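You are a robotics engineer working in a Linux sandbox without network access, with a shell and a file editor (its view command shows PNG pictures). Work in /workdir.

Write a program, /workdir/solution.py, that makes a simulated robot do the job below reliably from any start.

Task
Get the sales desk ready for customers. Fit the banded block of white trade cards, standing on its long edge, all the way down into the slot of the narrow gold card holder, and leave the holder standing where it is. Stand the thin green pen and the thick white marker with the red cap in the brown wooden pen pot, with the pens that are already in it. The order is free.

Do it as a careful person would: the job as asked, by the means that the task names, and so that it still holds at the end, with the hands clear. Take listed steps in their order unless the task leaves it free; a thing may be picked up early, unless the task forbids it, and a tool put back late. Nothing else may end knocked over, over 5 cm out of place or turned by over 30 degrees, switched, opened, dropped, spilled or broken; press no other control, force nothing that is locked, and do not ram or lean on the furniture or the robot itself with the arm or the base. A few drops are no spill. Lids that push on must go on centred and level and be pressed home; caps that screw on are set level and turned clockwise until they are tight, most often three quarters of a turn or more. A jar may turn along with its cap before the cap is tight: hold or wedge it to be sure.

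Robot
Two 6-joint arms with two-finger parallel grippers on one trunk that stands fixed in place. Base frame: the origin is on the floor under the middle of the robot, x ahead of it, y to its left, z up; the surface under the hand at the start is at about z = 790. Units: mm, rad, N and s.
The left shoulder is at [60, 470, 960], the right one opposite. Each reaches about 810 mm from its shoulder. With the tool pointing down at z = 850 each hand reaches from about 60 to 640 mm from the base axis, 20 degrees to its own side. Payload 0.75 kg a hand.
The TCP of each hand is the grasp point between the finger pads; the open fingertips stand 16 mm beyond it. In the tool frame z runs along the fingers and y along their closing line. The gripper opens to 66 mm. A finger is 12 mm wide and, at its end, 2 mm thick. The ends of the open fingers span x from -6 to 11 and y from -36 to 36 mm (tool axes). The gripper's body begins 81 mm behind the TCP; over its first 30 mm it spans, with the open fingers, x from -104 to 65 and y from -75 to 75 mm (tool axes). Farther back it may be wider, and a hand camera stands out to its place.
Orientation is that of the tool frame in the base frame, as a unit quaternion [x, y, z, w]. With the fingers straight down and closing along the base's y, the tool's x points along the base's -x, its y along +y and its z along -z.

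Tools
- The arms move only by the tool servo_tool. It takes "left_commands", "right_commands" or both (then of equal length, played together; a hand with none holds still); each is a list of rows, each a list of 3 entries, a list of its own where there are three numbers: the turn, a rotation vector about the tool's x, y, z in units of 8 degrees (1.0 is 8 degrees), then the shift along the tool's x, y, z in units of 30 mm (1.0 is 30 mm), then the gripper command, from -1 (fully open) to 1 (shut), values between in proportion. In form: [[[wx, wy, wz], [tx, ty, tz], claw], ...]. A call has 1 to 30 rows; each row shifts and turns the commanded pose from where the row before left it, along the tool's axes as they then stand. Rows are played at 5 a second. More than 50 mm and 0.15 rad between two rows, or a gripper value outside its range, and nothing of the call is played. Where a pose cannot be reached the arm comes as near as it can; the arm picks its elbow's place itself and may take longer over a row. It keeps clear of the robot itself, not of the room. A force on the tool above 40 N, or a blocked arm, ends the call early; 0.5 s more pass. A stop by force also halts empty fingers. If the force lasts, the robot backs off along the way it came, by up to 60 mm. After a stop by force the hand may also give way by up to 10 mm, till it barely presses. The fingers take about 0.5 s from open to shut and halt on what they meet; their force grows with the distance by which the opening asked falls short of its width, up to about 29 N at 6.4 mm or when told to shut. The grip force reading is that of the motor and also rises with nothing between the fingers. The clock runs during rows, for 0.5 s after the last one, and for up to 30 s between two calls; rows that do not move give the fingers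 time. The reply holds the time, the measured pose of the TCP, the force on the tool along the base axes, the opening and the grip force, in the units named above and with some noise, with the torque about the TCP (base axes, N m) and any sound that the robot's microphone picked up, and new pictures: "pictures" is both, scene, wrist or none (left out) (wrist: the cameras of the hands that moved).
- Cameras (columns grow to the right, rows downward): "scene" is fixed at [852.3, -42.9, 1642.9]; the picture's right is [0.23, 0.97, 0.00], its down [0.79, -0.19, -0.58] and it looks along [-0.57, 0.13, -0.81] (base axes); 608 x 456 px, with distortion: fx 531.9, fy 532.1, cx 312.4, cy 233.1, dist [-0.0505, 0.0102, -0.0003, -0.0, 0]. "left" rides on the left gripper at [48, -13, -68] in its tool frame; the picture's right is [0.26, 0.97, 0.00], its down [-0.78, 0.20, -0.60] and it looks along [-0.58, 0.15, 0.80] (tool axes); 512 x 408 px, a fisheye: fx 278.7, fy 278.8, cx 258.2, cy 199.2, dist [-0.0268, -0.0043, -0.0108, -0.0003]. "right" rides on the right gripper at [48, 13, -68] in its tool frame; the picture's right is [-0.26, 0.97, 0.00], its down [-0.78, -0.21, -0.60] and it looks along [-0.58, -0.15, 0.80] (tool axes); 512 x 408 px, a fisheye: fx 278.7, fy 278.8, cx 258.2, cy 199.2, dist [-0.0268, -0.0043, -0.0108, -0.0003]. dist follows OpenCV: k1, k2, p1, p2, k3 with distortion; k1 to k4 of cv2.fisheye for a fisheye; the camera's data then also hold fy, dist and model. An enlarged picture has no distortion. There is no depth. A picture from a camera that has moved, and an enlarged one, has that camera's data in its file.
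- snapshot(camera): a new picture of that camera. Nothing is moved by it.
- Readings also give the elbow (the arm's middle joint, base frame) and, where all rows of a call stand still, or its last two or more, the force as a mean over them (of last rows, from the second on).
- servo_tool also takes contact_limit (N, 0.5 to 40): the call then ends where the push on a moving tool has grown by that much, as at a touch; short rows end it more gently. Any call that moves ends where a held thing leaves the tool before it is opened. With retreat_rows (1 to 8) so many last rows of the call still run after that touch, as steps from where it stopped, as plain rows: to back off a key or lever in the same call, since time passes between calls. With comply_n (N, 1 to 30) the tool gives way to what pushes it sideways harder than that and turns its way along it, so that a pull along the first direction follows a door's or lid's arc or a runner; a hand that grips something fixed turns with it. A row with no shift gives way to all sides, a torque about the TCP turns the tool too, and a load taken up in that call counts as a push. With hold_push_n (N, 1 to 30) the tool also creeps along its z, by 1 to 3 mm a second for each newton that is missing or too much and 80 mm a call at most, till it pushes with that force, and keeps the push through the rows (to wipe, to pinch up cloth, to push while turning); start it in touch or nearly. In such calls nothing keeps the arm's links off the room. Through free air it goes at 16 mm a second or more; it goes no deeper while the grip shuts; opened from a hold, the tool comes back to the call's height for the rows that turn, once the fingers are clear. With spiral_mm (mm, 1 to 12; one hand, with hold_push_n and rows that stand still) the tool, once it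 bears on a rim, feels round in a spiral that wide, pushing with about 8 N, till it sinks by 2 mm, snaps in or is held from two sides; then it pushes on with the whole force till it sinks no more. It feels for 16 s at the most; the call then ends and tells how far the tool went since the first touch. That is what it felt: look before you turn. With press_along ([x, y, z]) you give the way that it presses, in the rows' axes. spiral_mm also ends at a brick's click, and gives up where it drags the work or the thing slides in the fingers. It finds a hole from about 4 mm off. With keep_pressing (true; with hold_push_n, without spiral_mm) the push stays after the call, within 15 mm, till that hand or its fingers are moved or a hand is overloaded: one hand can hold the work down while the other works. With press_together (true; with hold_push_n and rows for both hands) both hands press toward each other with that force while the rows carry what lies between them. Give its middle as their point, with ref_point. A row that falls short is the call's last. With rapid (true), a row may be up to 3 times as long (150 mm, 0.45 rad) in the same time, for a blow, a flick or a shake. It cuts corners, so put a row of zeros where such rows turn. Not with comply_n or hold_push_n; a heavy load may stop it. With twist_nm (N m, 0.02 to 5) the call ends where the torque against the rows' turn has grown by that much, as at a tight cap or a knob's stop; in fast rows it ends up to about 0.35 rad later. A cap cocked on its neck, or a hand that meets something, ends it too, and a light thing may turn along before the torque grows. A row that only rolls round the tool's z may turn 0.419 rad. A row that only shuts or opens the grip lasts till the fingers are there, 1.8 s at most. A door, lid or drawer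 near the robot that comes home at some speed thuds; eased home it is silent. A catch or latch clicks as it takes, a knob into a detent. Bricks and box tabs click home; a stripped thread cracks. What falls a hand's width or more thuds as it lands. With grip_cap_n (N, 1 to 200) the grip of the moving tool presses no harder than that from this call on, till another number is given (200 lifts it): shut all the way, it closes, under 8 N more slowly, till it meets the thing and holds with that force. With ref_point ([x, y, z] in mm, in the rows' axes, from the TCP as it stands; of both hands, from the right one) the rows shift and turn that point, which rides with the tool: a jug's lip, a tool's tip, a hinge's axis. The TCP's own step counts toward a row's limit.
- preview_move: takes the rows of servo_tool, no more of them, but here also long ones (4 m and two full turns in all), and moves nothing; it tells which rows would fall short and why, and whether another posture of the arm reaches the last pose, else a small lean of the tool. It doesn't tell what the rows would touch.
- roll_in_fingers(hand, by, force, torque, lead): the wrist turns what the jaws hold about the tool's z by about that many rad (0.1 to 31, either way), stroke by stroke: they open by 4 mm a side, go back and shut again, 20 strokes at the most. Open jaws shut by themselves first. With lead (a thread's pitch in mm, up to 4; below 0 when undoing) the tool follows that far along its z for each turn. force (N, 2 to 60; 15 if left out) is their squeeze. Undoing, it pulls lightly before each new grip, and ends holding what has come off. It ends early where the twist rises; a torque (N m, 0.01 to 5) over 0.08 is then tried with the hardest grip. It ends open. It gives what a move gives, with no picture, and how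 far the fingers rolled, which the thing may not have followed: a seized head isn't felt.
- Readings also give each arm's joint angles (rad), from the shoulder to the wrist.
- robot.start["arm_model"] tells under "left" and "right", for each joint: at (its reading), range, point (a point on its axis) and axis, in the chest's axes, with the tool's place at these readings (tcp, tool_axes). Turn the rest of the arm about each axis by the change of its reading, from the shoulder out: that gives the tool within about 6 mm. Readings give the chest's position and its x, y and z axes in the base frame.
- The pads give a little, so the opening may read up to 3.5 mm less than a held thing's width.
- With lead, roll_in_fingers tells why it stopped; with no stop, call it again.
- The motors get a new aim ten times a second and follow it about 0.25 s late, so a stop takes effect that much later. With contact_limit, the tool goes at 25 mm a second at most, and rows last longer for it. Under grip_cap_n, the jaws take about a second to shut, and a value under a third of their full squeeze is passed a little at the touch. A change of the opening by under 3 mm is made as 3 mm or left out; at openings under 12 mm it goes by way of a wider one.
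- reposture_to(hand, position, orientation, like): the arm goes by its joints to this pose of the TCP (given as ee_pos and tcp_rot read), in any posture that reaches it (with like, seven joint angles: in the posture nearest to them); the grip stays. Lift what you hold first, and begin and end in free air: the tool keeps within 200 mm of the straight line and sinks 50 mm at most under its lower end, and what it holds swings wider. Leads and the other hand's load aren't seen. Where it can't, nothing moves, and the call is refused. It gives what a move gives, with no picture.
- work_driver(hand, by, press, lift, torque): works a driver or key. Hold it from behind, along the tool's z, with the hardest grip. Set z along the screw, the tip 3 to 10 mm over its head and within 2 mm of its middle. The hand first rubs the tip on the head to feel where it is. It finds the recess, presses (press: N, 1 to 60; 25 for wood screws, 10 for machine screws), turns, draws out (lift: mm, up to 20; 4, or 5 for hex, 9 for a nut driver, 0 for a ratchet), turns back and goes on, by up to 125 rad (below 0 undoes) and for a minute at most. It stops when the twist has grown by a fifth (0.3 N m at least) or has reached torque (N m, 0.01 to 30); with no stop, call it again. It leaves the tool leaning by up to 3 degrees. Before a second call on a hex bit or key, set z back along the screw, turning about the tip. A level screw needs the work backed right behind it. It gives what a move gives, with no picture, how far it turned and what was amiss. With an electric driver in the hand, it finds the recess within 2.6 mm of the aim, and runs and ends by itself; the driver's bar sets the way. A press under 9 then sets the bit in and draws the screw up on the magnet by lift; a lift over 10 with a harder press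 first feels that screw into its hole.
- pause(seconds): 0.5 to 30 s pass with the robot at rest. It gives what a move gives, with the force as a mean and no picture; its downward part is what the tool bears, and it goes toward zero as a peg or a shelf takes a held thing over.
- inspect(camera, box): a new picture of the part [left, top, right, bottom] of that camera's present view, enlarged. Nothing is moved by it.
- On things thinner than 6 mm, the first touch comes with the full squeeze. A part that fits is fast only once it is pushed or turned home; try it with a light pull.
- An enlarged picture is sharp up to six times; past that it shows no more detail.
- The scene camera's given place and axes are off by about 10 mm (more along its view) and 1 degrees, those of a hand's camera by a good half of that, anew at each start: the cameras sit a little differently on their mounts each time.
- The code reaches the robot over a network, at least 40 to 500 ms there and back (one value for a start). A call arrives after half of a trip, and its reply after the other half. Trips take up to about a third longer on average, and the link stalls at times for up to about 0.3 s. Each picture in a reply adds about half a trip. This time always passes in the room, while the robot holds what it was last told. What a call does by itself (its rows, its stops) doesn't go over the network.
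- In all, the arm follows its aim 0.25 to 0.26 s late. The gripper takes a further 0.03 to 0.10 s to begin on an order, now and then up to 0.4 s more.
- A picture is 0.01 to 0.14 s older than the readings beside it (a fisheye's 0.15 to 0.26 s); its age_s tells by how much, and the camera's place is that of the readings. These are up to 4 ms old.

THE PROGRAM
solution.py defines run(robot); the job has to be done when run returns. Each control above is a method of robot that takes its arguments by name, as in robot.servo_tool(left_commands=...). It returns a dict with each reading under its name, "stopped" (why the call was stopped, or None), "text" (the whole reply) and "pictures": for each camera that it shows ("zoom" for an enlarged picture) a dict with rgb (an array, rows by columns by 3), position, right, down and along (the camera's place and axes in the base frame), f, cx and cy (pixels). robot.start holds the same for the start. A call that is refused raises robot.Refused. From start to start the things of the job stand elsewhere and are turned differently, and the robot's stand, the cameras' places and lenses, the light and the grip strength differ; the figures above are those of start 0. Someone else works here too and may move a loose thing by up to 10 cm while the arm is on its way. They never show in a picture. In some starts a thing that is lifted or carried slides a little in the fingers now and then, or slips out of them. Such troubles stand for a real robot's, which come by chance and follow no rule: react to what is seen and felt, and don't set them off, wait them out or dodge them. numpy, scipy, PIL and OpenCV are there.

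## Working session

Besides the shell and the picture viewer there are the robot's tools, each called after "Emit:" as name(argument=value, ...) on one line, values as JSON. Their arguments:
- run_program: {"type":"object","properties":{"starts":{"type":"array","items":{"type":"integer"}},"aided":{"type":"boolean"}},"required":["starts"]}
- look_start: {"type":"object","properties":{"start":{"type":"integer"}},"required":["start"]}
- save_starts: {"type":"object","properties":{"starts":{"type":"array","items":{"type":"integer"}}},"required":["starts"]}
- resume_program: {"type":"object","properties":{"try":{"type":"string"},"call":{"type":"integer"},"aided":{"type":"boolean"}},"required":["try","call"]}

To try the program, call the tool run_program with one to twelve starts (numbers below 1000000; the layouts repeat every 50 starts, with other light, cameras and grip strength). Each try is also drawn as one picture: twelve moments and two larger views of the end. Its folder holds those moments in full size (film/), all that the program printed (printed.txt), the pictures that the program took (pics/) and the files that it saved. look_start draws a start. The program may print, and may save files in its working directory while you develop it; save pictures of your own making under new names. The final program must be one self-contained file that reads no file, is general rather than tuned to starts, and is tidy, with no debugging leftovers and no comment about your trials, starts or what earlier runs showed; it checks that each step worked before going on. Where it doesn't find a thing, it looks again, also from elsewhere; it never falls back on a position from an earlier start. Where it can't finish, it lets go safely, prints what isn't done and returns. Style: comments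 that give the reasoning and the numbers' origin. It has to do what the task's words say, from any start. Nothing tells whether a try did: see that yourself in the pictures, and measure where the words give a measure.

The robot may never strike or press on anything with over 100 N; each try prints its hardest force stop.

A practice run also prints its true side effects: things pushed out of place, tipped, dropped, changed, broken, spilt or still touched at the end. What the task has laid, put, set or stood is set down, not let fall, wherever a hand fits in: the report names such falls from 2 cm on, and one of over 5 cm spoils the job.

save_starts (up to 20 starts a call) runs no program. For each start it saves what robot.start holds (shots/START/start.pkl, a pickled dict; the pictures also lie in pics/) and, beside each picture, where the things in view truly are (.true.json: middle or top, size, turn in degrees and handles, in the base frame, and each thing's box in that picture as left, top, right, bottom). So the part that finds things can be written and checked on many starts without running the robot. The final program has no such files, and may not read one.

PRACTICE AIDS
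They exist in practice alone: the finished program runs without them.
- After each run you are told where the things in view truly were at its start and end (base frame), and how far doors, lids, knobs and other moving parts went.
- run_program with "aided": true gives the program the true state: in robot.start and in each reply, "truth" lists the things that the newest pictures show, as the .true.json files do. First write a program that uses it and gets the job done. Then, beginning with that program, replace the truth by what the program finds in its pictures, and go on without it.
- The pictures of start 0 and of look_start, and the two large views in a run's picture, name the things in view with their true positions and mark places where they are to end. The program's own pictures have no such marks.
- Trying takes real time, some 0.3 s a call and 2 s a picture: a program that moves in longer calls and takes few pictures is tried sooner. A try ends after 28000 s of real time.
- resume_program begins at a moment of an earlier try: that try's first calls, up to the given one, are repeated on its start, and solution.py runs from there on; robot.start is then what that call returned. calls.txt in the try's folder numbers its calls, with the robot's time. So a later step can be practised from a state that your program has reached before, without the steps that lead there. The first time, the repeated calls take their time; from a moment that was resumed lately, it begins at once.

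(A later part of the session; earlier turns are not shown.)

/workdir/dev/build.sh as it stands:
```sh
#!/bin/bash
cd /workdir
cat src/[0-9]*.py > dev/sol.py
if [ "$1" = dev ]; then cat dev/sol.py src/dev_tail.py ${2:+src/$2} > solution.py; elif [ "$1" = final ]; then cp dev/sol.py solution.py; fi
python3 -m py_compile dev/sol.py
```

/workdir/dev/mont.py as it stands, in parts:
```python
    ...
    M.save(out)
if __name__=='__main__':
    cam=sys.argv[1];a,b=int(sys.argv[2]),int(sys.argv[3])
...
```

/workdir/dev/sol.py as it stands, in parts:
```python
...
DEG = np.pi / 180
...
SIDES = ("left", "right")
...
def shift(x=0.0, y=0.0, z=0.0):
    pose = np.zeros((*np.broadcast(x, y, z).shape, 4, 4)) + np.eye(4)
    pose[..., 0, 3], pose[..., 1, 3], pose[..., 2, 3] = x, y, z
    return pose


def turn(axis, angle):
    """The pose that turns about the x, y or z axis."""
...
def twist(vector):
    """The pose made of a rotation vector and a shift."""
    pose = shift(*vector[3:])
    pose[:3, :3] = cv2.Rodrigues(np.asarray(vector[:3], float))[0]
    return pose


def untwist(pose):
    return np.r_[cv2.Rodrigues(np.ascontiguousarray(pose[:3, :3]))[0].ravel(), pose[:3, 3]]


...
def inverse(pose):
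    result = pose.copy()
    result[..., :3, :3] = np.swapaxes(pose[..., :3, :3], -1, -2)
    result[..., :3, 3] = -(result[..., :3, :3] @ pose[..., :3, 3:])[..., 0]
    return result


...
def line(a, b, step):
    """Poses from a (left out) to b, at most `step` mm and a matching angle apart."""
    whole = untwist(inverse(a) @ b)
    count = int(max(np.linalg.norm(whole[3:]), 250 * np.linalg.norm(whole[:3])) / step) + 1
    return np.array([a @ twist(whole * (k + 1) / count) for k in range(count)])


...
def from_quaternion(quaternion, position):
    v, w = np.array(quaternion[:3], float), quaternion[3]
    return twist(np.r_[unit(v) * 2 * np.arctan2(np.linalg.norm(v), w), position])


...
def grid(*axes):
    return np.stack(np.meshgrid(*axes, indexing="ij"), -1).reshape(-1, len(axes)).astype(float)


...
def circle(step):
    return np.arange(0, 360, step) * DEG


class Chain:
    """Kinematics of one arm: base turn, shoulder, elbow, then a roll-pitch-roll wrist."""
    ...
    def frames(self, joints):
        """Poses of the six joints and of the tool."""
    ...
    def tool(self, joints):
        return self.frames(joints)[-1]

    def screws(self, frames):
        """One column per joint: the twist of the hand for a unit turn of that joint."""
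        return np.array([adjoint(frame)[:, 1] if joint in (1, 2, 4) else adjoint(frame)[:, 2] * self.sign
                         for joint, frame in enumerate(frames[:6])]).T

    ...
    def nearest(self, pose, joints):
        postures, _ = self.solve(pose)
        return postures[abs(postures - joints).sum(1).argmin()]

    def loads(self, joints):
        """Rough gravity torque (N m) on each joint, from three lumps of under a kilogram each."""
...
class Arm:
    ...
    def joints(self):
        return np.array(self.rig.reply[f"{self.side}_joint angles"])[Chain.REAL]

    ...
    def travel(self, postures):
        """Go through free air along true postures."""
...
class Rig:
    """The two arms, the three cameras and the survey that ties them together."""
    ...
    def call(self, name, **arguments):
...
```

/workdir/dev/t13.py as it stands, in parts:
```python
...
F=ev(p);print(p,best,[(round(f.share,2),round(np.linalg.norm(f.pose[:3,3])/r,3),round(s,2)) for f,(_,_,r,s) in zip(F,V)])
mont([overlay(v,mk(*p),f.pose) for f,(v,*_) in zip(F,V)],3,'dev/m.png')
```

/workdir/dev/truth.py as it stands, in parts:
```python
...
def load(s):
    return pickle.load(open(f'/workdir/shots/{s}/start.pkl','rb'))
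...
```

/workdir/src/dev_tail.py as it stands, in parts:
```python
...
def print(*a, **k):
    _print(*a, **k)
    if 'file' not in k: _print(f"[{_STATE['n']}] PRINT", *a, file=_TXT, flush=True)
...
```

View /workdir/start0/pics/000_scene.png

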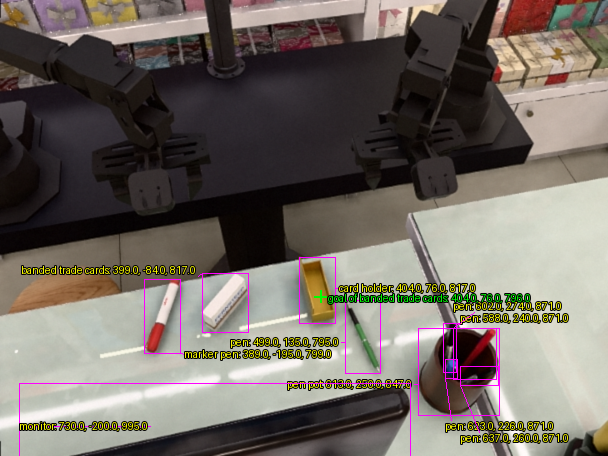

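```bash
cd /workdir; cat dev/tr.py; ls runs/006_start0 runs/006_start0/film; export OMP_NUM_THREADS=1; timeout 100 python3 dev/tr.py 006_start0 55 110 right
```

```text
"""tr.py run a b side: per call, commanded and read pose, and joint lead"""
import sys,pickle;sys.path.insert(0,'/workdir/dev')
from sol import *
np.set_printoptions(precision=1,suppress=True,linewidth=200,sign=' ')
L=pickle.load(open(f'runs/{sys.argv[1]}/log.pkl','rb'));a,b,side=int(sys.argv[2]),int(sys.argv[3]),sys.argv[4]
st=L[0][2];ch=Chain(side,st);aim=from_quaternion(st[side+'_tcp_rot'],st[side+'_ee_pos']);q0=None
for i,(n,k,r) in enumerate(L):
    if isinstance(r,str): continue
    rows=k.get(side+'_commands',[])
    for w,t,c in rows: aim=aim@twist(np.r_[np.array(w)*8*DEG,np.array(t)*30])
    if r.get('stopped') and rows: aim=from_quaternion(r[side+'_tcp_rot'],r[side+'_ee_pos'])
    if side+'_ee_pos' not in r or n=='snapshot': continue
    q=np.array(r[side+'_joint angles'])[Chain.REAL]
    if a<=i<=b: print(i,n[:3],len(rows),np.array(r[side+'_ee_pos']),'lead',(ch.nearest(aim,q)-q)/DEG,'dq',(q-q0)/DEG,'F',np.array(r[side+'_ft_force']).round(),r[side+'_finger_gap'])
    q0=q
runs/006_start0:
calls.txt
dev.txt
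film
film.png
log.pkl
ov
pics
printed.txt
solution.py

runs/006_start0/film:
00_0s.png
01_31s.png
02_62s.png
03_101s.png
04_135s.png
05_171s.png
06_218s.png
07_273s.png
08_341s.png
09_447s.png
10_555s.png
11_677s.png
56 ser 0 [ 292.8 -362.5 1047.7] lead [ 0.6  0.7 -0.4 -0.4 -0.3  0.3] dq [ 0.  0.  0.  0.  0.  0.] F [-4.  2.  0.] 65.9
57 ser 0 [ 292.8 -362.5 1047.7] lead [ 0.6  0.7 -0.4 -0.4 -0.3  0.3] dq [ 0.  0.  0.  0.  0.  0.] F [-4.  1.  0.] 65.9
58 ser 0 [ 292.9 -362.5 1047.7] lead [ 0.6  0.7 -0.4 -0.4 -0.3  0.3] dq [ 0.  0.  0.  0.  0.  0.] F [-4.  2. -0.] 65.9
59 ser 0 [ 292.9 -362.5 1047.7] lead [ 0.6  0.7 -0.4 -0.4 -0.4  0.3] dq [ 0.   0.   0.   0.   0.1  0. ] F [-4.  2. -0.] 65.9
60 ser 0 [ 292.9 -362.6 1047.7] lead [ 0.6  0.7 -0.4 -0.4 -0.4  0.3] dq [ 0.  0.  0.  0.  0.  0.] F [-2.  2.  1.] 65.9
61 ser 0 [ 292.9 -362.6 1047.7] lead [ 0.6  0.7 -0.4 -0.4 -0.4  0.3] dq [ 0.  0.  0.  0.  0.  0.] F [-2.  1.  1.] 65.9
62 ser 0 [ 292.8 -362.4 1047.9] lead [ 0.6  0.6 -0.4 -0.4 -0.4  0.3] dq [ 0.   0.1  0.   0.   0.   0. ] F [-2.  1.  0.] 65.9
63 ser 0 [ 292.8 -362.4 1047.9] lead [ 0.6  0.6 -0.4 -0.5 -0.4  0.3] dq [ 0.   0.   0.   0.1  0.   0. ] F [-3.  3.  0.] 65.9
64 ser 0 [ 292.8 -362.4 1047.9] lead [ 0.6  0.6 -0.4 -0.5 -0.4  0.3] dq [ 0.  0.  0.  0.  0.  0.] F [-2.  2.  1.] 65.9
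65 ser 0 [ 292.8 -362.4 1047.8] lead [ 0.6  0.6 -0.4 -0.5 -0.4  0.3] dq [ 0.  0.  0.  0.  0.  0.] F [-2.  1.  1.] 65.9
66 ser 0 [ 292.8 -362.4 1047.8] lead [ 0.6  0.6 -0.4 -0.5 -0.4  0.3] dq [ 0.  0.  0.  0.  0.  0.] F [-2.  1. -0.] 65.9
67 ser 0 [ 292.8 -362.4 1047.8] lead [ 0.6  0.6 -0.4 -0.5 -0.4  0.3] dq [ 0.  0.  0.  0.  0.  0.] F [-3.  1.  0.] 65.9
68 pau 0 [ 292.8 -362.4 1047.8] lead [ 0.6  0.6 -0.4 -0.5 -0.4  0.3] dq [ 0.  0.  0.  0.  0.  0.] F [-2.  0.  0.] 65.9
69 ser 0 [ 292.8 -362.4 1047.8] lead [ 0.6  0.6 -0.4 -0.5 -0.4  0.3] dq [ 0.  0.  0.  0.  0.  0.] F [-2.  1.  1.] 65.9
70 ser 0 [ 292.9 -362.4 1047.7] lead [ 0.6  0.6 -0.4 -0.5 -0.4  0.3] dq [ 0.  0.  0.  0.  0.  0.] F [-2.  0.  1.] 65.9
71 pau 0 [ 292.9 -362.4 1047.7] lead [ 0.6  0.6 -0.4 -0.5 -0.4  0.3] dq [ 0.  0.  0.  0.  0.  0.] F [-2.  0. -0.] 65.9
77 ser 0 [ 292.9 -362.3 1047.7] lead [ 0.6  0.5 -0.4 -0.5 -0.4  0.3] dq [ 0.   0.1  0.   0.   0.   0. ] F [-1.  0.  1.] 65.9
78 ser 0 [ 292.9 -362.3 1047.7] lead [ 0.6  0.5 -0.4 -0.5 -0.4  0.3] dq [ 0.  0.  0.  0.  0.  0.] F [ 0. -0.  0.] 65.9
79 ser 0 [ 292.9 -362.3 1047.7] lead [ 0.6  0.5 -0.4 -0.5 -0.4  0.3] dq [ 0.  0.  0.  0.  0.  0.] F [-2. -1.  0.] 65.9
80 ser 0 [ 292.9 -362.3 1047.7] lead [ 0.6  0.5 -0.4 -0.5 -0.4  0.3] dq [ 0.  0.  0.  0.  0.  0.] F [-1.  1.  0.] 65.9
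81 ser 0 [ 292.9 -362.3 1047.6] lead [ 0.6  0.5 -0.4 -0.5 -0.4  0.3] dq [ 0.  0.  0.  0.  0.  0.] F [-2.  0.  1.] 65.9
82 ser 0 [ 292.9 -362.3 1047.6] lead [ 0.6  0.5 -0.4 -0.5 -0.4  0.3] dq [ 0.  0.  0.  0.  0.  0.] F [-1.  1.  0.] 65.9
83 pau 0 [ 292.9 -362.3 1047.6] lead [ 0.6  0.5 -0.4 -0.5 -0.4  0.3] dq [ 0.  0.  0.  0.  0.  0.] F [-1.  0.  1.] 65.9
87 ser 0 [ 292.9 -362.3 1047.6] lead [ 0.6  0.5 -0.4 -0.5 -0.4  0.3] dq [ 0.  0.  0.  0.  0.  0.] F [-0. -0.  1.] 65.9
88 ser 0 [ 292.9 -362.3 1047.6] lead [ 0.6  0.5 -0.4 -0.5 -0.4  0.3] dq [ 0.  0.  0.  0.  0.  0.] F [-1.  0.  0.] 65.9
89 ser 0 [ 292.9 -362.3 1047.6] lead [ 0.6  0.5 -0.4 -0.5 -0.4  0.3] dq [ 0.  0.  0.  0.  0.  0.] F [-0.  0.  0.] 65.9
90 ser 0 [ 292.9 -362.3 1047.6] lead [ 0.6  0.5 -0.4 -0.5 -0.4  0.3] dq [ 0.  0.  0.  0.  0.  0.] F [-0.  0.  0.] 65.9
91 ser 0 [ 292.9 -362.3 1047.6] lead [ 0.6  0.5 -0.4 -0.5 -0.4  0.3] dq [ 0.  0.  0.  0.  0.  0.] F [ 0. -1.  0.] 65.9
92 ser 0 [ 292.9 -362.3 1047.6] lead [ 0.6  0.5 -0.4 -0.5 -0.4  0.3] dq [ 0.  0.  0.  0.  0.  0.] F [-1.  1.  0.] 65.9
93 ser 0 [ 293.  -362.3 1047.6] lead [ 0.6  0.5 -0.4 -0.5 -0.4  0.3] dq [ 0.  0.  0.  0.  0.  0.] F [ 0. -0. -1.] 65.9
94 ser 0 [ 293.  -362.3 1047.5] lead [ 0.6  0.5 -0.4 -0.5 -0.4  0.3] dq [ 0.  0.  0.  0.  0.  0.] F [-1. -0.  0.] 65.9
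95 ser 0 [ 293.  -362.3 1047.5] lead [ 0.6  0.5 -0.4 -0.5 -0.4  0.3] dq [ 0.  0.  0.  0.  0.  0.] F [-1. -1.  1.] 65.9
96 ser 0 [ 293.  -362.3 1047.5] lead [ 0.6  0.5 -0.4 -0.5 -0.4  0.3] dq [ 0.  0.  0.  0.  0.  0.] F [-1.  0. -0.] 65.9
97 ser 0 [ 293.  -362.3 1047.5] lead [ 0.6  0.5 -0.4 -0.5 -0.4  0.3] dq [ 0.  0.  0.  0.  0.  0.] F [ 0. -0.  1.] 65.9
98 ser 0 [ 293.  -362.3 1047.5] lead [ 0.6  0.5 -0.4 -0.5 -0.4  0.3] dq [ 0.  0.  0.  0.  0.  0.] F [ 0. -0.  1.] 65.9
99 ser 0 [ 293.  -362.3 1047.5] lead [ 0.6  0.5 -0.4 -0.5 -0.4  0.3] dq [ 0.  0.  0.  0.  0.  0.] F [-0.  0.  1.] 65.9
100 pau 0 [ 293.  -362.3 1047.5] lead [ 0.6  0.5 -0.4 -0.5 -0.4  0.3] dq [ 0.  0.  0.  0.  0.  0.] F [-0.  1.  0.] 65.9
101 ser 0 [ 293.  -362.3 1047.5] lead [ 0.6  0.5 -0.4 -0.5 -0.4  0.3] dq [ 0.  0.  0.  0.  0.  0.] F [-1.  0.  0.] 65.9
102 ser 0 [ 293.  -362.2 1047.5] lead [ 0.6  0.4 -0.4 -0.5 -0.4  0.3] dq [ 0.   0.1  0.   0.   0.   0. ] F [ 0. -0. -0.] 65.9
103 ser 0 [ 293.  -362.2 1047.5] lead [ 0.6  0.4 -0.4 -0.5 -0.4  0.3] dq [ 0.  0.  0.  0.  0.  0.] F [ 0.  0.  1.] 65.9
104 pau 0 [ 293.  -362.2 1047.4] lead [ 0.6  0.4 -0.4 -0.5 -0.4  0.3] dq [ 0.  0.  0.  0.  0.  0.] F [-1. -0.  0.] 65.9
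110 ser 0 [ 293.  -362.2 1047.4] lead [ 0.6  0.4 -0.4 -0.5 -0.4  0.3] dq [ 0.  0.  0.  0.  0.  0.] F [ 0. -1.  0.] 65.9
```

```bash
cd /workdir; export OMP_NUM_THREADS=1; timeout 100 python3 dev/tr.py 006_start0 55 112 left; python3 - <<'E'
import pickle
L=pickle.load(open('runs/006_start0/log.pkl','rb'))
print(L[60][2]['text']); print(L[60][2].keys())
E
```

```text
56 ser 3 [389.3 -85.7 888.5] lead [ 0.  -0.5  1.2  0.1 -1.   0.3] dq [ 0.   0.1 -0.1  0.   0.   0. ] F [-3.  6.  3.] 44.1
57 ser 2 [387.2 -85.  874.9] lead [-0.  -2.6  1.5  0.3 -1.1  0.4] dq [ 0.   0.1  2.4  0.3 -2.2  0.3] F [ 15. -29.  -0.] 44.1
58 ser 2 [389.3 -84.8 877.2] lead [-0.1 -2.8  0.9  0.5 -0.9 -0. ] dq [ 0.  -0.3  0.2 -0.7 -0.3  0.6] F [ 12. -21.  -3.] 44.1
59 ser 1 [389.2 -85.5 879.9] lead [-0.3 -2.8  0.8  0.7 -0.5 -0.4] dq [-0.1 -0.2 -0.2  0.6  0.1 -0.3] F [-1.  2. -8.] 44.1
60 ser 3 [390.3 -86.4 873.4] lead [-0.2 -0.7  1.9  0.2 -1.3  0.1] dq [-0.1  0.1  1.3  0.  -2.   0. ] F [ 4. -8.  5.] 44.1
61 ser 2 [389.  -84.6 866.2] lead [ 0.2 -0.2  1.   0.2 -0.6 -0. ] dq [ 0.   0.   1.2 -0.1 -0.8  0.3] F [ 5. -8.  4.] 44.1
62 ser 4 [388.4 -86.5 849.4] lead [ 0.1  0.2  0.7  0.3 -0.2 -0.1] dq [ 0.2  1.   1.3 -0.4 -2.6  0.2] F [ 2. -2.  5.] 44.1
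63 ser 2 [386.9 -84.8 841.1] lead [ 0.1  0.1  0.7  0.6 -0.5 -0.1] dq [ 0.   0.8 -0.1  0.2  0.3  0. ] F [-1.  3.  5.] 44.1
64 ser 1 [387.6 -84.3 840.8] lead [-0.1 -1.7  0.7  0.3 -0.7  0.3] dq [-0.1  0.   0.1  0.2  0.  -0.3] F [-2.  2. -4.] 44.1
65 ser 1 [390.3 -84.9 842.9] lead [-0.1 -1.8  0.4  0.4 -0.7 -0. ] dq [ 0.   0.  -0.2 -0.7 -0.3  0.6] F [ 3. -7. -3.] 44.1
66 ser 1 [389.2 -85.2 843.3] lead [-0.  -2.   1.   0.8 -0.6 -0.2] dq [ 0.   0.  -0.1  0.3  0.2 -0.4] F [ 13. -25.  -0.] 44.1
67 ser 3 [388.4 -84.5 843.7] lead [-0.  -1.9  1.1  0.6 -1.  -0.1] dq [ 0.  -0.1 -0.1  0.2  0.4 -0.1] F [-3.  9. -0.] 18.9
68 pau 0 [389.  -85.  844.4] lead [-0.  -1.9  1.1  0.6 -1.  -0.1] dq [ 0.  0.  0.  0.  0.  0.] F [-4.  7.  0.] 18.9
69 ser 8 [387.8 -85.1 877.3] lead [-0.  -2.8  0.4  0.5 -0.3 -0. ] dq [ 0.  -1.  -4.7  0.5  6.2 -0.8] F [ 1. -1. -9.] 18.9
70 ser 13 [ 391.    73.6  903.9] lead [-0.3 -1.9  0.7  0.1 -0.6  0.1] dq [ -6.3 -29.3  48.1 -10.  -16.   47.9] F [ 11. -18.  -2.] 18.9
71 pau 0 [ 391.    74.1  904.4] lead [-0.3 -1.7  0.6  0.3 -0.6 -0.2] dq [ 0.  -0.2  0.1 -0.1  0.   0.3] F [  8. -14.  -3.] 18.9
77 ser 2 [ 392.8   74.5  914.9] lead [-0.3 -1.9  0.7 -0.  -0.7  0.2] dq [-0.1 -1.2  0.2 -0.2 -0.2  0.5] F [ 10. -16.  -2.] 18.9
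78 ser 1 [ 394.3   75.8  912.1] lead [-0.3 -0.2  0.5  0.2 -0.6 -0.3] dq [-0.1  0.   0.8 -0.7 -1.   1.1] F [ 4. -7.  4.] 18.9
79 ser 1 [ 393.9   75.6  911.6] lead [-0.2  0.2  0.3  0.5 -0.6 -0.4] dq [-0.1  0.   0.1  0.1 -0.3 -0.4] F [-4.  5.  1.] 18.9
80 ser 1 [ 392.5   73.6  910.7] lead [ 0.   0.5 -0.2  0.4 -0.6 -0.6] dq [ 0.2  0.1  0.   0.1 -0.1  0.5] F [-5.  8.  3.] 18.9
81 ser 1 [ 393.3   72.7  907.9] lead [-0.   0.2 -0.1  0.1 -0.5 -0.4] dq [ 0.   0.5 -0.2 -0.1 -0.1 -0.8] F [-9. 14. -2.] 18.9
82 ser 1 [ 392.8   73.5  907.6] lead [-0.2 -1.7  0.5  0.  -0.4  0.3] dq [ 0.1  0.  -0.1  0.1  0.3  0. ] F [ 2. -2. -5.] 18.9
83 pau 0 [ 392.7   73.7  907.8] lead [-0.1 -1.7  0.5  0.  -0.4  0.1] dq [-0.1  0.   0.   0.   0.   0.1] F [  8. -12.  -3.] 18.9
87 ser 1 [ 394.5   75.5  908.3] lead [-0.2 -1.8  0.8 -0.  -0.9  0.4] dq [-0.2 -0.1  0.1  0.   0.   0. ] F [  6. -12.  -1.] 18.9
88 ser 5 [ 395.7   74.   887.3] lead [-0.1  0.3  1.1 -0.  -1.   0.4] dq [-0.1  1.6  1.8 -1.1 -4.1  1.9] F [ 2. -4.  6.] 18.9
89 ser 1 [ 392.8   75.8  883.4] lead [ 0.   0.4  0.5  0.5 -0.2 -0.3] dq [ 0.2  0.1  0.7 -0.1 -0.2  0.1] F [ 2. -2.  4.] 18.9
90 ser 1 [ 392.1   75.8  882.2] lead [-0.3  0.4 -0.3  0.4  0.  -0.1] dq [ 0.   0.1 -0.1  0.3  0.3 -0.6] F [-9. 12.  0.] 18.9
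91 ser 1 [ 394.1   75.2  883.3] lead [-0.3  0.2 -0.2  0.2 -0.1  0.2] dq [-0.1  0.3 -0.6 -0.1  0.4  0.2] F [-10.  14.  -1.] 18.9
92 ser 5 [ 397.    71.1  867.5] lead [-0.1  1.1  1.1  0.2 -0.7  0.3] dq [-0.1  1.5  1.2 -1.5 -4.3  2.1] F [ 0. -2. 13.] 18.9
93 ser 2 [ 389.    70.2  857.8] lead [-0.4  1.1  1.   0.7 -0.3 -0.2] dq [ 0.7  0.7  0.7  0.  -0.3  0.1] F [ 1. -5. 13.] 18.9
94 ser 1 [ 390.2   71.7  857.8] lead [-0.8  1.2  0.6  0.2 -0.   0.4] dq [-0.3 -0.1 -0.1  0.7  0.3 -0.8] F [-10.   8.   6.] 18.9
95 ser 1 [ 393.    74.   857.6] lead [-0.8  1.1  1.1 -0.1  0.1  0.3] dq [-0.3  0.1  0.  -0.5  0.   0.9] F [-1. -2. 10.] 18.9
96 ser 2 [ 394.4   74.6  857.6] lead [-0.7  1.7  1.3  0.3 -0.7 -0.3] dq [ 0.   0.   0.1 -0.7 -0.3  0.8] F [-1. -8. 21.] 18.9
97 ser 2 [ 395.3   73.5  857.3] lead [-0.6  2.3  1.3  0.9 -0.3 -1. ] dq [-0.1  0.   0.3  0.  -0.8 -0.3] F [-2. -1. 24.] 18.9
98 ser 1 [ 395.4   73.4  857.4] lead [-0.   2.8  0.9  0.9  0.2 -0.3] dq [-0.1  0.  -0.1  0.4  0.  -1. ] F [-8.  9. 21.] 18.9
99 ser 2 [ 395.3   73.1  857.3] lead [ 0.1  3.3  1.1  0.9  0.3  0.4] dq [ 0.1  0.1 -0.1  0.   0.2  0.1] F [-4.  8. 24.] 18.9
100 pau 0 [ 394.9   73.1  857.1] lead [ 0.1  3.3  1.2  0.9  0.3  0.1] dq [ 0.   0.  -0.1  0.   0.   0.3] F [-2.  6. 26.] 18.9
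101 ser 6 [ 386.1   82.5  856.5] lead [ 0.  -1.2 -0.3  0.3  0.2  0. ] dq [ 0.1 -0.2 -0.6  2.3  5.  -2.5] F [-3.  4. -7.] 18.9
102 ser 30 [ 379.7  107.8  942.4] lead [-0.3  0.3 -0.   0.7  0.1 -0.6] dq [ -12.3    1.3  -21.2   33.4   38.4 -185.4] F [-15.  13.  -5.] 18.9
103 ser 10 [ 409.5   82.3  911.6] lead [-0.1  0.4  0.   0.6 -0.1 -0.2] dq [ -1.8  12.3 -14.6   4.4   5.2 -24.1] F [-19.  17.  -4.] 18.9
104 pau 0 [ 409.9   82.1  911.5] lead [-0.1  0.3  0.1  0.6 -0.1 -0.2] dq [ 0.   0.1 -0.1  0.   0.   0. ] F [-17.  14.  -3.] 18.9
110 ser 6 [ 410.3   95.9  897. ] lead [ 0.1 -1.9  0.4 -0.1 -0.1 -0.1] dq [  4.1  -7.5  14.1 -13.7 -14.9  -5.5] F [ 18. -16.  -0.] 18.9
111 pau 0 [ 410.1   96.1  897. ] lead [ 0.1 -1.8  0.4 -0.1 -0.  -0.1] dq [ 0.  -0.1  0.1  0.  -0.1  0. ] F [ 15. -15.  -2.] 18.9
t: 153.1
left_ee_pos: [390.3, -86.4, 873.4]
left_tcp_rot: [0.391, 0.899, -0.065, 0.186]
left_ft_force: [3.9, -8.0, 4.8]
left_ft_torque: [0.36, 0.23, 0.09]
left_finger_gap: 44.1
left_grip_force: 0.1
left_joint angles: [1.073, 0.925, 0.0, 0.764, -0.141, 1.079, 0.295]
left_elbow: [191.1, 228.1, 1092.9]
right_ee_pos: [292.9, -362.6, 1047.7]
right_tcp_rot: [-0.571, 0.696, 0.277, 0.336]
right_ft_force: [-2.5, 1.9, 0.9]
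right_ft_torque: [-0.13, -0.03, -0.14]
right_finger_gap: 65.9
right_grip_force: 0.0
right_joint angles: [-0.223, -0.463, 0.0, 2.314, 0.913, 1.421, -1.808]
right_elbow: [-18.1, -452.0, 1255.1]
left joints allow a turn about the tool's z of: [3.316, -2.618]
chest position: [-0.0, -0.2, 960.1]
chest axes: [[1.0, 0.0, 0.0], [0.0, 1.0, 0.0], [0.0, 0.0, 1.0]]
dict_keys(['stopped', 'text', 't', 'left_ee_pos', 'left_tcp_rot', 'left_ft_force', 'left_ft_torque', 'left_finger_gap', 'left_grip_force', 'left_joint angles', 'left_elbow', 'right_ee_pos', 'right_tcp_rot', 'right_ft_force', 'right_ft_torque', 'right_finger_gap', 'right_grip_force', 'right_joint angles', 'right_elbow', "left joints allow a turn about the tool's z of", 'chest position', 'chest axes', 'truth', 'pictures'])
```

```bash
cd /workdir; export OMP_NUM_THREADS=1; cat > dev/tq.py <<'E'
"""tq.py: joint torque (from the force reading) against joint lead"""
import sys,pickle;sys.path.insert(0,'/workdir/dev')
from sol import *
import matplotlib
matplotlib.use('Agg')
import matplotlib.pyplot as plt
np.set_printoptions(precision=2,suppress=True,linewidth=200,sign=' ')
def data(run,side):
    L=pickle.load(open(f'runs/{run}/log.pkl','rb'))
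    st=L[0][2];ch=Chain(side,st);aim=from_quaternion(st[side+'_tcp_rot'],st[side+'_ee_pos']);out=[];q0=None
    for i,(n,k,r) in enumerate(L):
        if isinstance(r,str): continue
        rows=k.get(side+'_commands',[])
        for w,t,c in rows: aim=aim@twist(np.r_[np.array(w)*8*DEG,np.array(t)*30])
        if r.get('stopped') and rows: aim=from_quaternion(r[side+'_tcp_rot'],r[side+'_ee_pos'])
        if side+'_ee_pos' not in r or n in('snapshot','inspect'): continue
        q=np.array(r[side+'_joint angles'])[Chain.REAL]
        fr=ch.frames(q);S=ch.screws(fr);p=fr[-1][:3,3]
        F=np.array(r[side+'_ft_force']);M=np.array(r[side+'_ft_torque'])+np.cross(p,F)/1000
        tau=S[:3].T@M+S[3:].T@F/1000
        if q0 is not None and (rows or n=='pause'): out.append(np.r_[i,len(rows),q,(ch.nearest(aim,q)-q)/DEG,-tau,(q-q0)/DEG,ch.loads(q)])
        q0=q
    return np.array(out)
if __name__=='__main__':
    fig,ax=plt.subplots(2,6,figsize=(20,8))
    for r,run in enumerate(sys.argv[1:3]):
        for side in SIDES:
            D=data(run,side)
            for j in range(6):
                ax[r,j].scatter(D[:,8+j],D[:,14+j],s=6,c='r' if side=='left' else 'b');ax[r,j].grid(True)
    plt.tight_layout();plt.savefig('dev/m.png',dpi=70)
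E
timeout 200 python3 dev/tq.py 006_start0 006_start3
```

```text
Traceback (most recent call last):
  File "/workdir/dev/tq.py", line 4, in <module>
    import matplotlib
ModuleNotFoundError: No module named 'matplotlib'
```

```bash
cd /workdir; export OMP_NUM_THREADS=1; cat > dev/plot.py <<'E'
import numpy as np,cv2
def panel(series,w=330,h=300,title=''):
    im=np.full((h,w,3),255,np.uint8)
    X=np.concatenate([s[0] for s in series]);Y=np.concatenate([s[1] for s in series])
    x0,x1=np.percentile(X,[0.5,99.5]);y0,y1=np.percentile(Y,[0.5,99.5]);dx=(x1-x0)*.08+1e-6;dy=(y1-y0)*.08+1e-6;x0-=dx;x1+=dx;y0-=dy;y1+=dy
    fx=lambda x:int(35+(x-x0)/(x1-x0)*(w-40));fy=lambda y:int(h-18-(y-y0)/(y1-y0)*(h-35))
    def ticks(a,b):
        s=10**np.floor(np.log10((b-a)/3));s*=next(m for m in (1,2,5,10) if (b-a)/(s*m)<7);return np.arange(np.ceil(a/s),np.floor(b/s)+1)*s
    for t in ticks(x0,x1): cv2.line(im,(fx(t),15),(fx(t),h-18),(225,)*3 if abs(t)>1e-9 else (120,)*3);cv2.putText(im,f'{t:.3g}',(fx(t)-10,h-4),0,.35,(0,0,0))
    for t in ticks(y0,y1): cv2.line(im,(35,fy(t)),(w-5,fy(t)),(225,)*3 if abs(t)>1e-9 else (120,)*3);cv2.putText(im,f'{t:.3g}',(0,fy(t)+4),0,.35,(0,0,0))
    for s in series:
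        pts=[(fx(x),fy(y)) for x,y in zip(s[0],s[1])]
        for p in pts: cv2.circle(im,p,1 if len(s)>3 else 2,s[2],-1)
        if len(s)>3: cv2.polylines(im,[np.array(pts,np.int32)],False,s[2])
    cv2.putText(im,title,(40,11),0,.42,(0,0,0));return im
def save(rows,f='/workdir/dev/m.png'): cv2.imwrite(f,np.vstack([np.hstack(r) for r in rows]))
E
python3 - <<'E'
s=open('/workdir/dev/tq.py').read()
s=s.replace("import matplotlib\nmatplotlib.use('Agg')\nimport matplotlib.pyplot as plt\n","from plot import *\n")
s=s[:s.index("if __name__")]+'''if __name__=='__main__':
    rows=[]
    for run in sys.argv[1:3]:
        Ds=[data(run,s) for s in SIDES]
        rows.append([panel([(D[:,8+j],D[:,14+j],c) for D,c in zip(Ds,((0,0,255),(255,0,0)))],270,280,f'j{j+1} tau vs lead') for j in range(6)])
    save(rows)
'''
open('/workdir/dev/tq.py','w').write(s)
E
timeout 200 python3 dev/tq.py 006_start0 006_start3
```

```text
(no output)
```

View /workdir/dev/m.png

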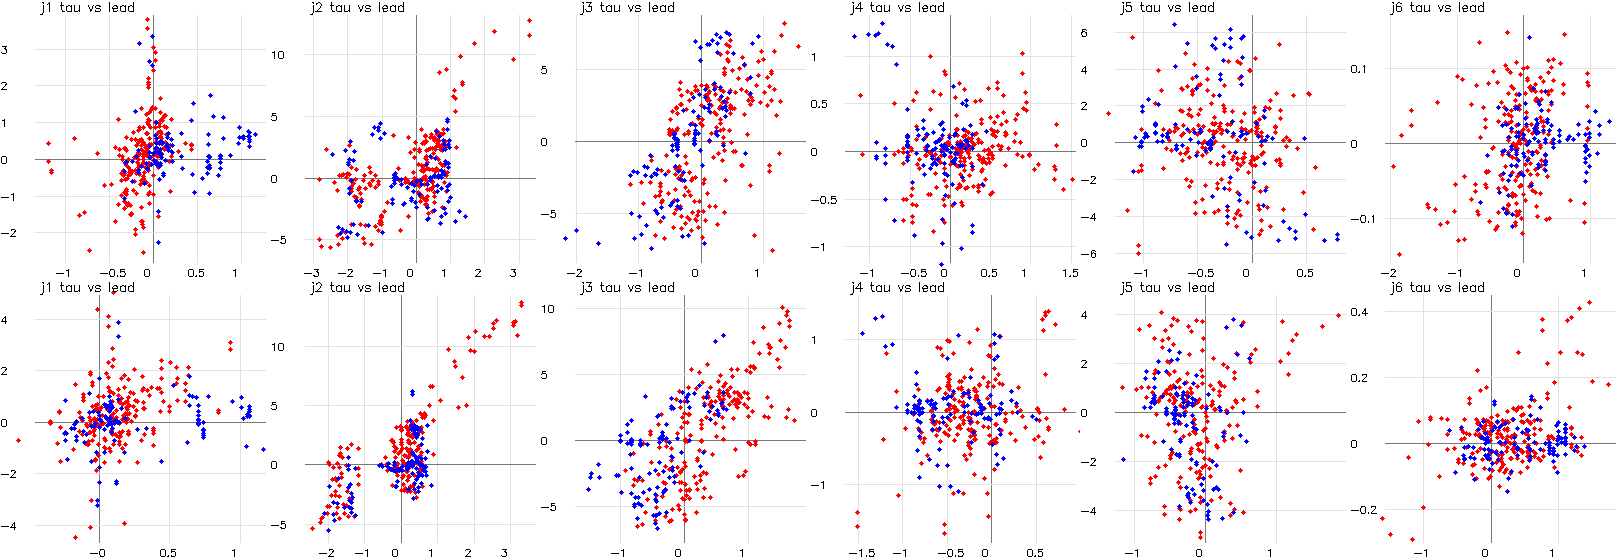

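```bash
cd /workdir; cat > src/x_ident.py <<'E'

def _run(robot):
    rig = Rig(robot)
    goals = {"left": shift(430, 60, 960) @ turn("z", -0.8) @ turn("y", np.pi - 0.4), "right": shift(380, -290, 950) @ turn("z", 0.3) @ turn("y", np.pi)}
    base, out = {}, []
    for side, arm in rig.arms.items():
        base[side] = arm.chain.nearest(goals[side], arm.joints())
        arm.travel([base[side]])
    def play(tag, offsets):
        rows = {}
        for side, arm in rig.arms.items():
            rows[side + "_commands"] = []
            for o in offsets:
                pose = arm.chain.tool(base[side] + o * DEG * np.array([.6, 1, -1, 1, 1, 1]))
                step = untwist(inverse(arm.aim) @ pose); arm.aim = pose
                rows[side + "_commands"].append([(step[:3] / (8 * DEG)).tolist(), (step[3:] / 30).tolist(), -1])
        rig.call("servo_tool", **rows); note(tag, offsets[-1])
    def note(tag, o):
        out.append((tag, o, rig.reply["t"], *[(arm.joints() - base[s]) / DEG / np.array([.6, 1, -1, 1, 1, 1]) for s, arm in rig.arms.items()]))
    play("A", [-1, -2, -2, -2])
    for o in np.arange(-1.6, 3.7, 0.4): play("A", [o])
    for o in np.arange(3.2, -2.1, -0.4): play("A", [o])
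    for a, b, n in ((-2, 3, 10), (3, -2, 10), (-2, 3, 2), (3, -2, 2)):
        play("B", list(np.linspace(a, b, n + 1)[1:]))
        for _ in range(2):
            rig.call("pause", seconds=0.5); note("p", b)
    for c in (0, 1, 0.5, -0.5):
        play("C", [c + a * (-1) ** k for k, a in enumerate(np.linspace(1.6, 0, 12))])
    pickle.dump(out, open("ident.pkl", "wb"))
E
dev/build.sh dev x_ident.py
```

```text
(no output)
```

Emit:
run_program(starts=[0,1,2,3,4,5])

```text
start 0: the program ran to its end; ended at 75 s after 47 calls; force stops 0; side effects: none; picture: runs/007_start0/film.png
truly, at the start (base frame, mm): banded trade cards middle [399.0, -84.0, 817.0], turned 134.0 degrees; card holder middle [404.0, 76.0, 817.0], turned -180.0 degrees; pen middle [499.0, 135.0, 795.0], turned -172.0 degrees; marker pen middle [389.0, -195.0, 799.0], turned -22.0 degrees; pen middle [588.0, 240.0, 871.0], turned -157.0 degrees; pen middle [602.0, 274.0, 871.0], turned 113.0 degrees; pen middle [623.0, 226.0, 871.0], turned -67.0 degrees; pen pot middle [613.0, 250.0, 847.0], turned 90.0 degrees; pen middle [637.0, 260.0, 871.0], turned 23.0 degrees; monitor middle [730.0, -200.0, 995.0], turned -90.0 degrees; desk cash drawer middle [465.0, -22.0, 651.0], slid to 0.0 (shut 0.0, open 304.0); monitor power switch middle [675.0, -280.0, 807.0], turned to -7.0 degrees (shut -7.0, open 7.0)
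truly, at the end (base frame, mm): banded trade cards middle [399.0, -84.0, 817.0], turned 134.0 degrees; card holder middle [404.0, 76.0, 817.0], turned -180.0 degrees; pen middle [499.0, 135.0, 795.0], turned -172.0 degrees; marker pen middle [389.0, -195.0, 799.0], turned -22.0 degrees; pen middle [588.0, 240.0, 871.0], turned -157.0 degrees; pen middle [623.0, 226.0, 871.0], turned -67.0 degrees; pen middle [602.0, 274.0, 871.0], turned 113.0 degrees; pen pot middle [613.0, 250.0, 847.0], turned 90.0 degrees; pen middle [637.0, 260.0, 871.0], turned 23.0 degrees; desk cash drawer middle [465.0, -22.0, 651.0], slid to 0.0 (shut 0.0, open 304.0); monitor power switch middle [675.0, -280.0, 807.0], turned to -7.0 degrees (shut -7.0, open 7.0); desk keyboard tray middle [487.0, -481.0, 662.0], slid to 0.0 (shut 0.0, open 240.0); monitor middle [730.0, -200.0, 995.0], turned -90.0 degrees; microphone middle [840.0, 35.0, 854.0], turned 110.0 degrees
truly, parts that move: desk cash drawer slides from 0 (shut) to 304 (open) mm: 0 at the start, 0 to 0 on the way, 0 at the end; monitor power switch turns from -7 (shut) to 7 (open) degrees: -7 at the start, -7 to -7 on the way, -7 at the end; desk keyboard tray slides from 0 (shut) to 240 (open) mm: 0 at the start, 0 to 0 on the way, 0 at the end

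start 1: the program ran to its end; ended at 59 s after 47 calls; force stops 0; side effects: none; picture: runs/007_start1/film.png
truly, at the start (base frame, mm): banded trade cards middle [398.0, -157.0, 817.0], turned 83.0 degrees; card holder middle [404.0, 122.0, 817.0], turned 163.0 degrees; pen middle [535.0, 160.0, 795.0], turned 79.0 degrees; marker pen middle [516.0, -266.0, 799.0], turned -166.0 degrees; pen middle [588.0, 290.0, 871.0], turned -157.0 degrees; pen middle [623.0, 276.0, 871.0], turned -67.0 degrees; pen middle [602.0, 324.0, 871.0], turned 113.0 degrees; pen pot middle [613.0, 300.0, 847.0], turned 90.0 degrees; pen middle [637.0, 310.0, 871.0], turned 23.0 degrees; desk cash drawer middle [465.0, 28.0, 651.0], slid to 0.0 (shut 0.0, open 304.0)
truly, at the end (base frame, mm): banded trade cards middle [398.0, -157.0, 817.0], turned 83.0 degrees; card holder middle [404.0, 122.0, 817.0], turned 163.0 degrees; pen middle [535.0, 160.0, 795.0], turned 79.0 degrees; pen pot top [613.0, 300.0, 796.0], turned 90.0 degrees; marker pen middle [516.0, -266.0, 799.0], turned -166.0 degrees; pen middle [588.0, 290.0, 871.0], turned -157.0 degrees; pen middle [623.0, 276.0, 871.0], turned -67.0 degrees; desk cash drawer middle [465.0, 28.0, 651.0], slid to 0.0 (shut 0.0, open 304.0); pen pot middle [613.0, 300.0, 847.0], turned 90.0 degrees; pen middle [602.0, 324.0, 871.0], turned 113.0 degrees; pen middle [637.0, 310.0, 871.0], turned 23.0 degrees; monitor power switch middle [675.0, -230.0, 807.0], turned to -7.0 degrees (shut -7.0, open 7.0); desk keyboard tray middle [487.0, -431.0, 662.0], slid to 0.0 (shut 0.0, open 240.0); monitor middle [730.0, -150.0, 995.0], turned -90.0 degrees; microphone middle [840.0, 85.0, 854.0], turned 110.0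 degrees
truly, parts that move: desk cash drawer slides from 0 (shut) to 304 (open) mm: 0 at the start, 0 to 0 on the way, 0 at the end; monitor power switch turns from -7 (shut) to 7 (open) degrees: -7 at the start, -7 to -7 on the way, -7 at the end; desk keyboard tray slides from 0 (shut) to 240 (open) mm: 0 at the start, 0 to 0 on the way, 0 at the end

start 2: the program ran to its end; ended at 60 s after 47 calls; force stops 0; side effects: none; picture: runs/007_start2/film.png
truly, at the start (base frame, mm): banded trade cards middle [475.0, -193.0, 817.0], turned 132.0 degrees; card holder middle [573.0, -12.0, 817.0], turned -157.0 degrees; pen middle [567.0, 101.0, 795.0], turned -159.0 degrees; marker pen middle [582.0, -394.0, 799.0], turned 19.0 degrees; pen middle [638.0, 240.0, 871.0], turned -157.0 degrees; pen middle [652.0, 274.0, 871.0], turned 113.0 degrees; pen middle [673.0, 226.0, 871.0], turned -67.0 degrees; pen pot middle [663.0, 250.0, 847.0], turned 90.0 degrees; pen middle [687.0, 260.0, 871.0], turned 23.0 degrees; desk cash drawer middle [515.0, -22.0, 651.0], slid to 0.0 (shut 0.0, open 304.0)
truly, at the end (base frame, mm): banded trade cards middle [475.0, -193.0, 817.0], turned 132.0 degrees; card holder middle [573.0, -12.0, 817.0], turned -157.0 degrees; pen middle [567.0, 101.0, 795.0], turned -159.0 degrees; pen pot top [663.0, 250.0, 796.0], turned 90.0 degrees; marker pen middle [582.0, -394.0, 799.0], turned 19.0 degrees; pen middle [638.0, 240.0, 871.0], turned -157.0 degrees; pen middle [673.0, 226.0, 871.0], turned -67.0 degrees; pen middle [652.0, 274.0, 871.0], turned 113.0 degrees; pen pot middle [663.0, 250.0, 847.0], turned 90.0 degrees; desk cash drawer middle [515.0, -22.0, 651.0], slid to 0.0 (shut 0.0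, open 304.0); pen middle [687.0, 260.0, 871.0], turned 23.0 degrees; monitor power switch middle [725.0, -280.0, 807.0], turned to -7.0 degrees (shut -7.0, open 7.0); desk keyboard tray middle [537.0, -481.0, 662.0], slid to 0.0 (shut 0.0, open 240.0); monitor middle [780.0, -200.0, 995.0], turned -90.0 degrees
truly, parts that move: desk cash drawer slides from 0 (shut) to 304 (open) mm: 0 at the start, 0 to 0 on the way, 0 at the end; monitor power switch turns from -7 (shut) to 7 (open) degrees: -7 at the start, -7 to -7 on the way, -7 at the end; desk keyboard tray slides from 0 (shut) to 240 (open) mm: 0 at the start, 0 to 0 on the way, 0 at the end

start 3: the program ran to its end; ended at 58 s after 47 calls; force stops 0; side effects: none; picture: runs/007_start3/film.png
truly, at the start (base frame, mm): banded trade cards middle [397.0, -23.0, 817.0], turned 116.0 degrees; card holder middle [559.0, 80.0, 817.0], turned 46.0 degrees; pen middle [440.0, 158.0, 795.0], turned -1.0 degrees; marker pen middle [513.0, -191.0, 799.0], turned 149.0 degrees; pen middle [588.0, 240.0, 871.0], turned -157.0 degrees; pen middle [602.0, 274.0, 871.0], turned 113.0 degrees; pen middle [623.0, 226.0, 871.0], turned -67.0 degrees; pen pot middle [613.0, 250.0, 847.0], turned 90.0 degrees; pen middle [637.0, 260.0, 871.0], turned 23.0 degrees
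truly, at the end (base frame, mm): banded trade cards middle [397.0, -23.0, 817.0], turned 116.0 degrees; card holder middle [559.0, 80.0, 817.0], turned 46.0 degrees; pen middle [440.0, 158.0, 795.0], turned -1.0 degrees; marker pen middle [513.0, -191.0, 799.0], turned 149.0 degrees; pen middle [588.0, 240.0, 871.0], turned -157.0 degrees; pen middle [623.0, 226.0, 871.0], turned -67.0 degrees; pen middle [602.0, 274.0, 871.0], turned 113.0 degrees; pen pot middle [613.0, 250.0, 847.0], turned 90.0 degrees; pen middle [637.0, 260.0, 871.0], turned 23.0 degrees; desk cash drawer middle [465.0, -22.0, 651.0], slid to 0.0 (shut 0.0, open 304.0); monitor power switch middle [675.0, -280.0, 807.0], turned to -7.0 degrees (shut -7.0, open 7.0); desk keyboard tray middle [487.0, -481.0, 662.0], slid to 0.0 (shut 0.0, open 240.0); monitor middle [730.0, -200.0, 995.0], turned -90.0 degrees; microphone middle [840.0, 35.0, 854.0], turned 110.0 degrees
truly, parts that move: desk cash drawer slides from 0 (shut) to 304 (open) mm: 0 at the start, 0 to 0 on the way, 0 at the end; monitor power switch turns from -7 (shut) to 7 (open) degrees: -7 at the start, -7 to -7 on the way, -7 at the end; desk keyboard tray slides from 0 (shut) to 240 (open) mm: 0 at the start, 0 to 0 on the way, 0 at the end

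start 4: the program ran to its end; ended at 64 s after 47 calls; force stops 0; side effects: none; picture: runs/007_start4/film.png
truly, at the start (base frame, mm): banded trade cards middle [387.0, -39.0, 817.0], turned -117.0 degrees; card holder middle [548.0, -150.0, 817.0], turned 63.0 degrees; pen middle [365.0, 156.0, 795.0], turned 118.0 degrees; marker pen middle [449.0, -270.0, 799.0], turned 86.0 degrees; pen middle [588.0, 190.0, 871.0], turned -157.0 degrees; pen middle [602.0, 224.0, 871.0], turned 113.0 degrees; pen middle [623.0, 176.0, 871.0], turned -67.0 degrees; pen pot middle [612.0, 200.0, 847.0], turned 90.0 degrees; pen middle [636.0, 210.0, 871.0], turned 23.0 degrees; desk cash drawer middle [465.0, -72.0, 651.0], slid to 0.0 (shut 0.0, open 304.0); monitor middle [730.0, -250.0, 995.0], turned -90.0 degrees
truly, at the end (base frame, mm): banded trade cards middle [387.0, -39.0, 817.0], turned -117.0 degrees; card holder middle [548.0, -150.0, 817.0], turned 63.0 degrees; pen middle [365.0, 156.0, 795.0], turned 118.0 degrees; pen pot top [612.0, 200.0, 796.0], turned 90.0 degrees; marker pen middle [449.0, -270.0, 799.0], turned 86.0 degrees; pen middle [588.0, 190.0, 871.0], turned -157.0 degrees; pen middle [623.0, 176.0, 871.0], turned -67.0 degrees; pen middle [602.0, 224.0, 871.0], turned 113.0 degrees; pen pot middle [612.0, 200.0, 847.0], turned 90.0 degrees; pen middle [636.0, 210.0, 871.0], turned 23.0 degrees; monitor power switch middle [675.0, -330.0, 807.0], turned to -7.0 degrees (shut -7.0, open 7.0); desk cash drawer middle [465.0, -72.0, 651.0], slid to 0.0 (shut 0.0, open 304.0); monitor middle [730.0, -250.0, 995.0], turned -90.0 degrees; desk keyboard tray middle [487.0, -531.0, 662.0], slid to 0.0 (shut 0.0, open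 240.0); microphone middle [840.0, -15.0, 854.0], turned 110.0 degrees
truly, parts that move: desk cash drawer slides from 0 (shut) to 304 (open) mm: 0 at the start, 0 to 0 on the way, 0 at the end; monitor power switch turns from -7 (shut) to 7 (open) degrees: -7 at the start, -7 to -7 on the way, -7 at the end; desk keyboard tray slides from 0 (shut) to 240 (open) mm: 0 at the start, 0 to 0 on the way, 0 at the end

start 5: the program ran to its end; ended at 63 s after 47 calls; force stops 0; side effects: none; picture: runs/007_start5/film.png
truly, at the start (base frame, mm): banded trade cards middle [552.0, -134.0, 817.0], turned -141.0 degrees; card holder middle [420.0, -89.0, 817.0], turned 130.0 degrees; pen middle [546.0, 45.0, 795.0], turned 107.0 degrees; pen pot top [663.0, 200.0, 796.0], turned 90.0 degrees; marker pen middle [543.0, -294.0, 799.0], turned -78.0 degrees; pen middle [638.0, 190.0, 871.0], turned -157.0 degrees; pen middle [652.0, 224.0, 871.0], turned 113.0 degrees; pen middle [673.0, 176.0, 871.0], turned -67.0 degrees; pen pot middle [663.0, 200.0, 847.0], turned 90.0 degrees; pen middle [687.0, 210.0, 871.0], turned 23.0 degrees
truly, at the end (base frame, mm): banded trade cards middle [552.0, -134.0, 817.0], turned -141.0 degrees; card holder middle [420.0, -89.0, 817.0], turned 130.0 degrees; pen middle [546.0, 45.0, 795.0], turned 107.0 degrees; marker pen middle [543.0, -294.0, 799.0], turned -78.0 degrees; pen middle [638.0, 190.0, 871.0], turned -157.0 degrees; pen middle [673.0, 176.0, 871.0], turned -67.0 degrees; pen middle [652.0, 224.0, 871.0], turned 113.0 degrees; pen pot middle [663.0, 200.0, 847.0], turned 90.0 degrees; pen middle [687.0, 210.0, 871.0], turned 23.0 degrees; desk cash drawer middle [515.0, -72.0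, 651.0], slid to 0.0 (shut 0.0, open 304.0); monitor power switch middle [725.0, -330.0, 807.0], turned to -7.0 degrees (shut -7.0, open 7.0); desk keyboard tray middle [537.0, -531.0, 662.0], slid to 0.0 (shut 0.0, open 240.0); monitor middle [780.0, -250.0, 995.0], turned -90.0 degrees
truly, parts that move: desk cash drawer slides from 0 (shut) to 304 (open) mm: 0 at the start, 0 to 0 on the way, 0 at the end; monitor power switch turns from -7 (shut) to 7 (open) degrees: -7 at the start, -7 to -7 on the way, -7 at the end; desk keyboard tray slides from 0 (shut) to 240 (open) mm: 0 at the start, 0 to 0 on the way, 0 at the end
```

```bash
cd /workdir; ls runs; tail -qn1 runs/007_*/dev.txt; stat -c '%y %n' runs/007_*/dev.txt
```

```text
003_start0
004_start12
004_start14
004_start3
004_start9
005_start0
005_start22
006_start0
006_start3
007_start0
007_start1
007_start2
007_start3
007_start4
007_start5
[47 75s] END real 127 cpu 1
[47 59s] END real 99 cpu 1
[47 60s] END real 109 cpu 1
[47 58s] END real 109 cpu 1
[47 64s] END real 116 cpu 1
[47 63s] END real 107 cpu 1
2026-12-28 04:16:06.913521743 +0000 runs/007_start0/dev.txt
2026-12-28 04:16:30.886189234 +0000 runs/007_start1/dev.txt
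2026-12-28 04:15:49.477264343 +0000 runs/007_start2/dev.txt
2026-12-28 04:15:49.133145093 +0000 runs/007_start3/dev.txt
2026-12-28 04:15:56.317991955 +0000 runs/007_start4/dev.txt
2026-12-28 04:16:39.605266176 +0000 runs/007_start5/dev.txt
```

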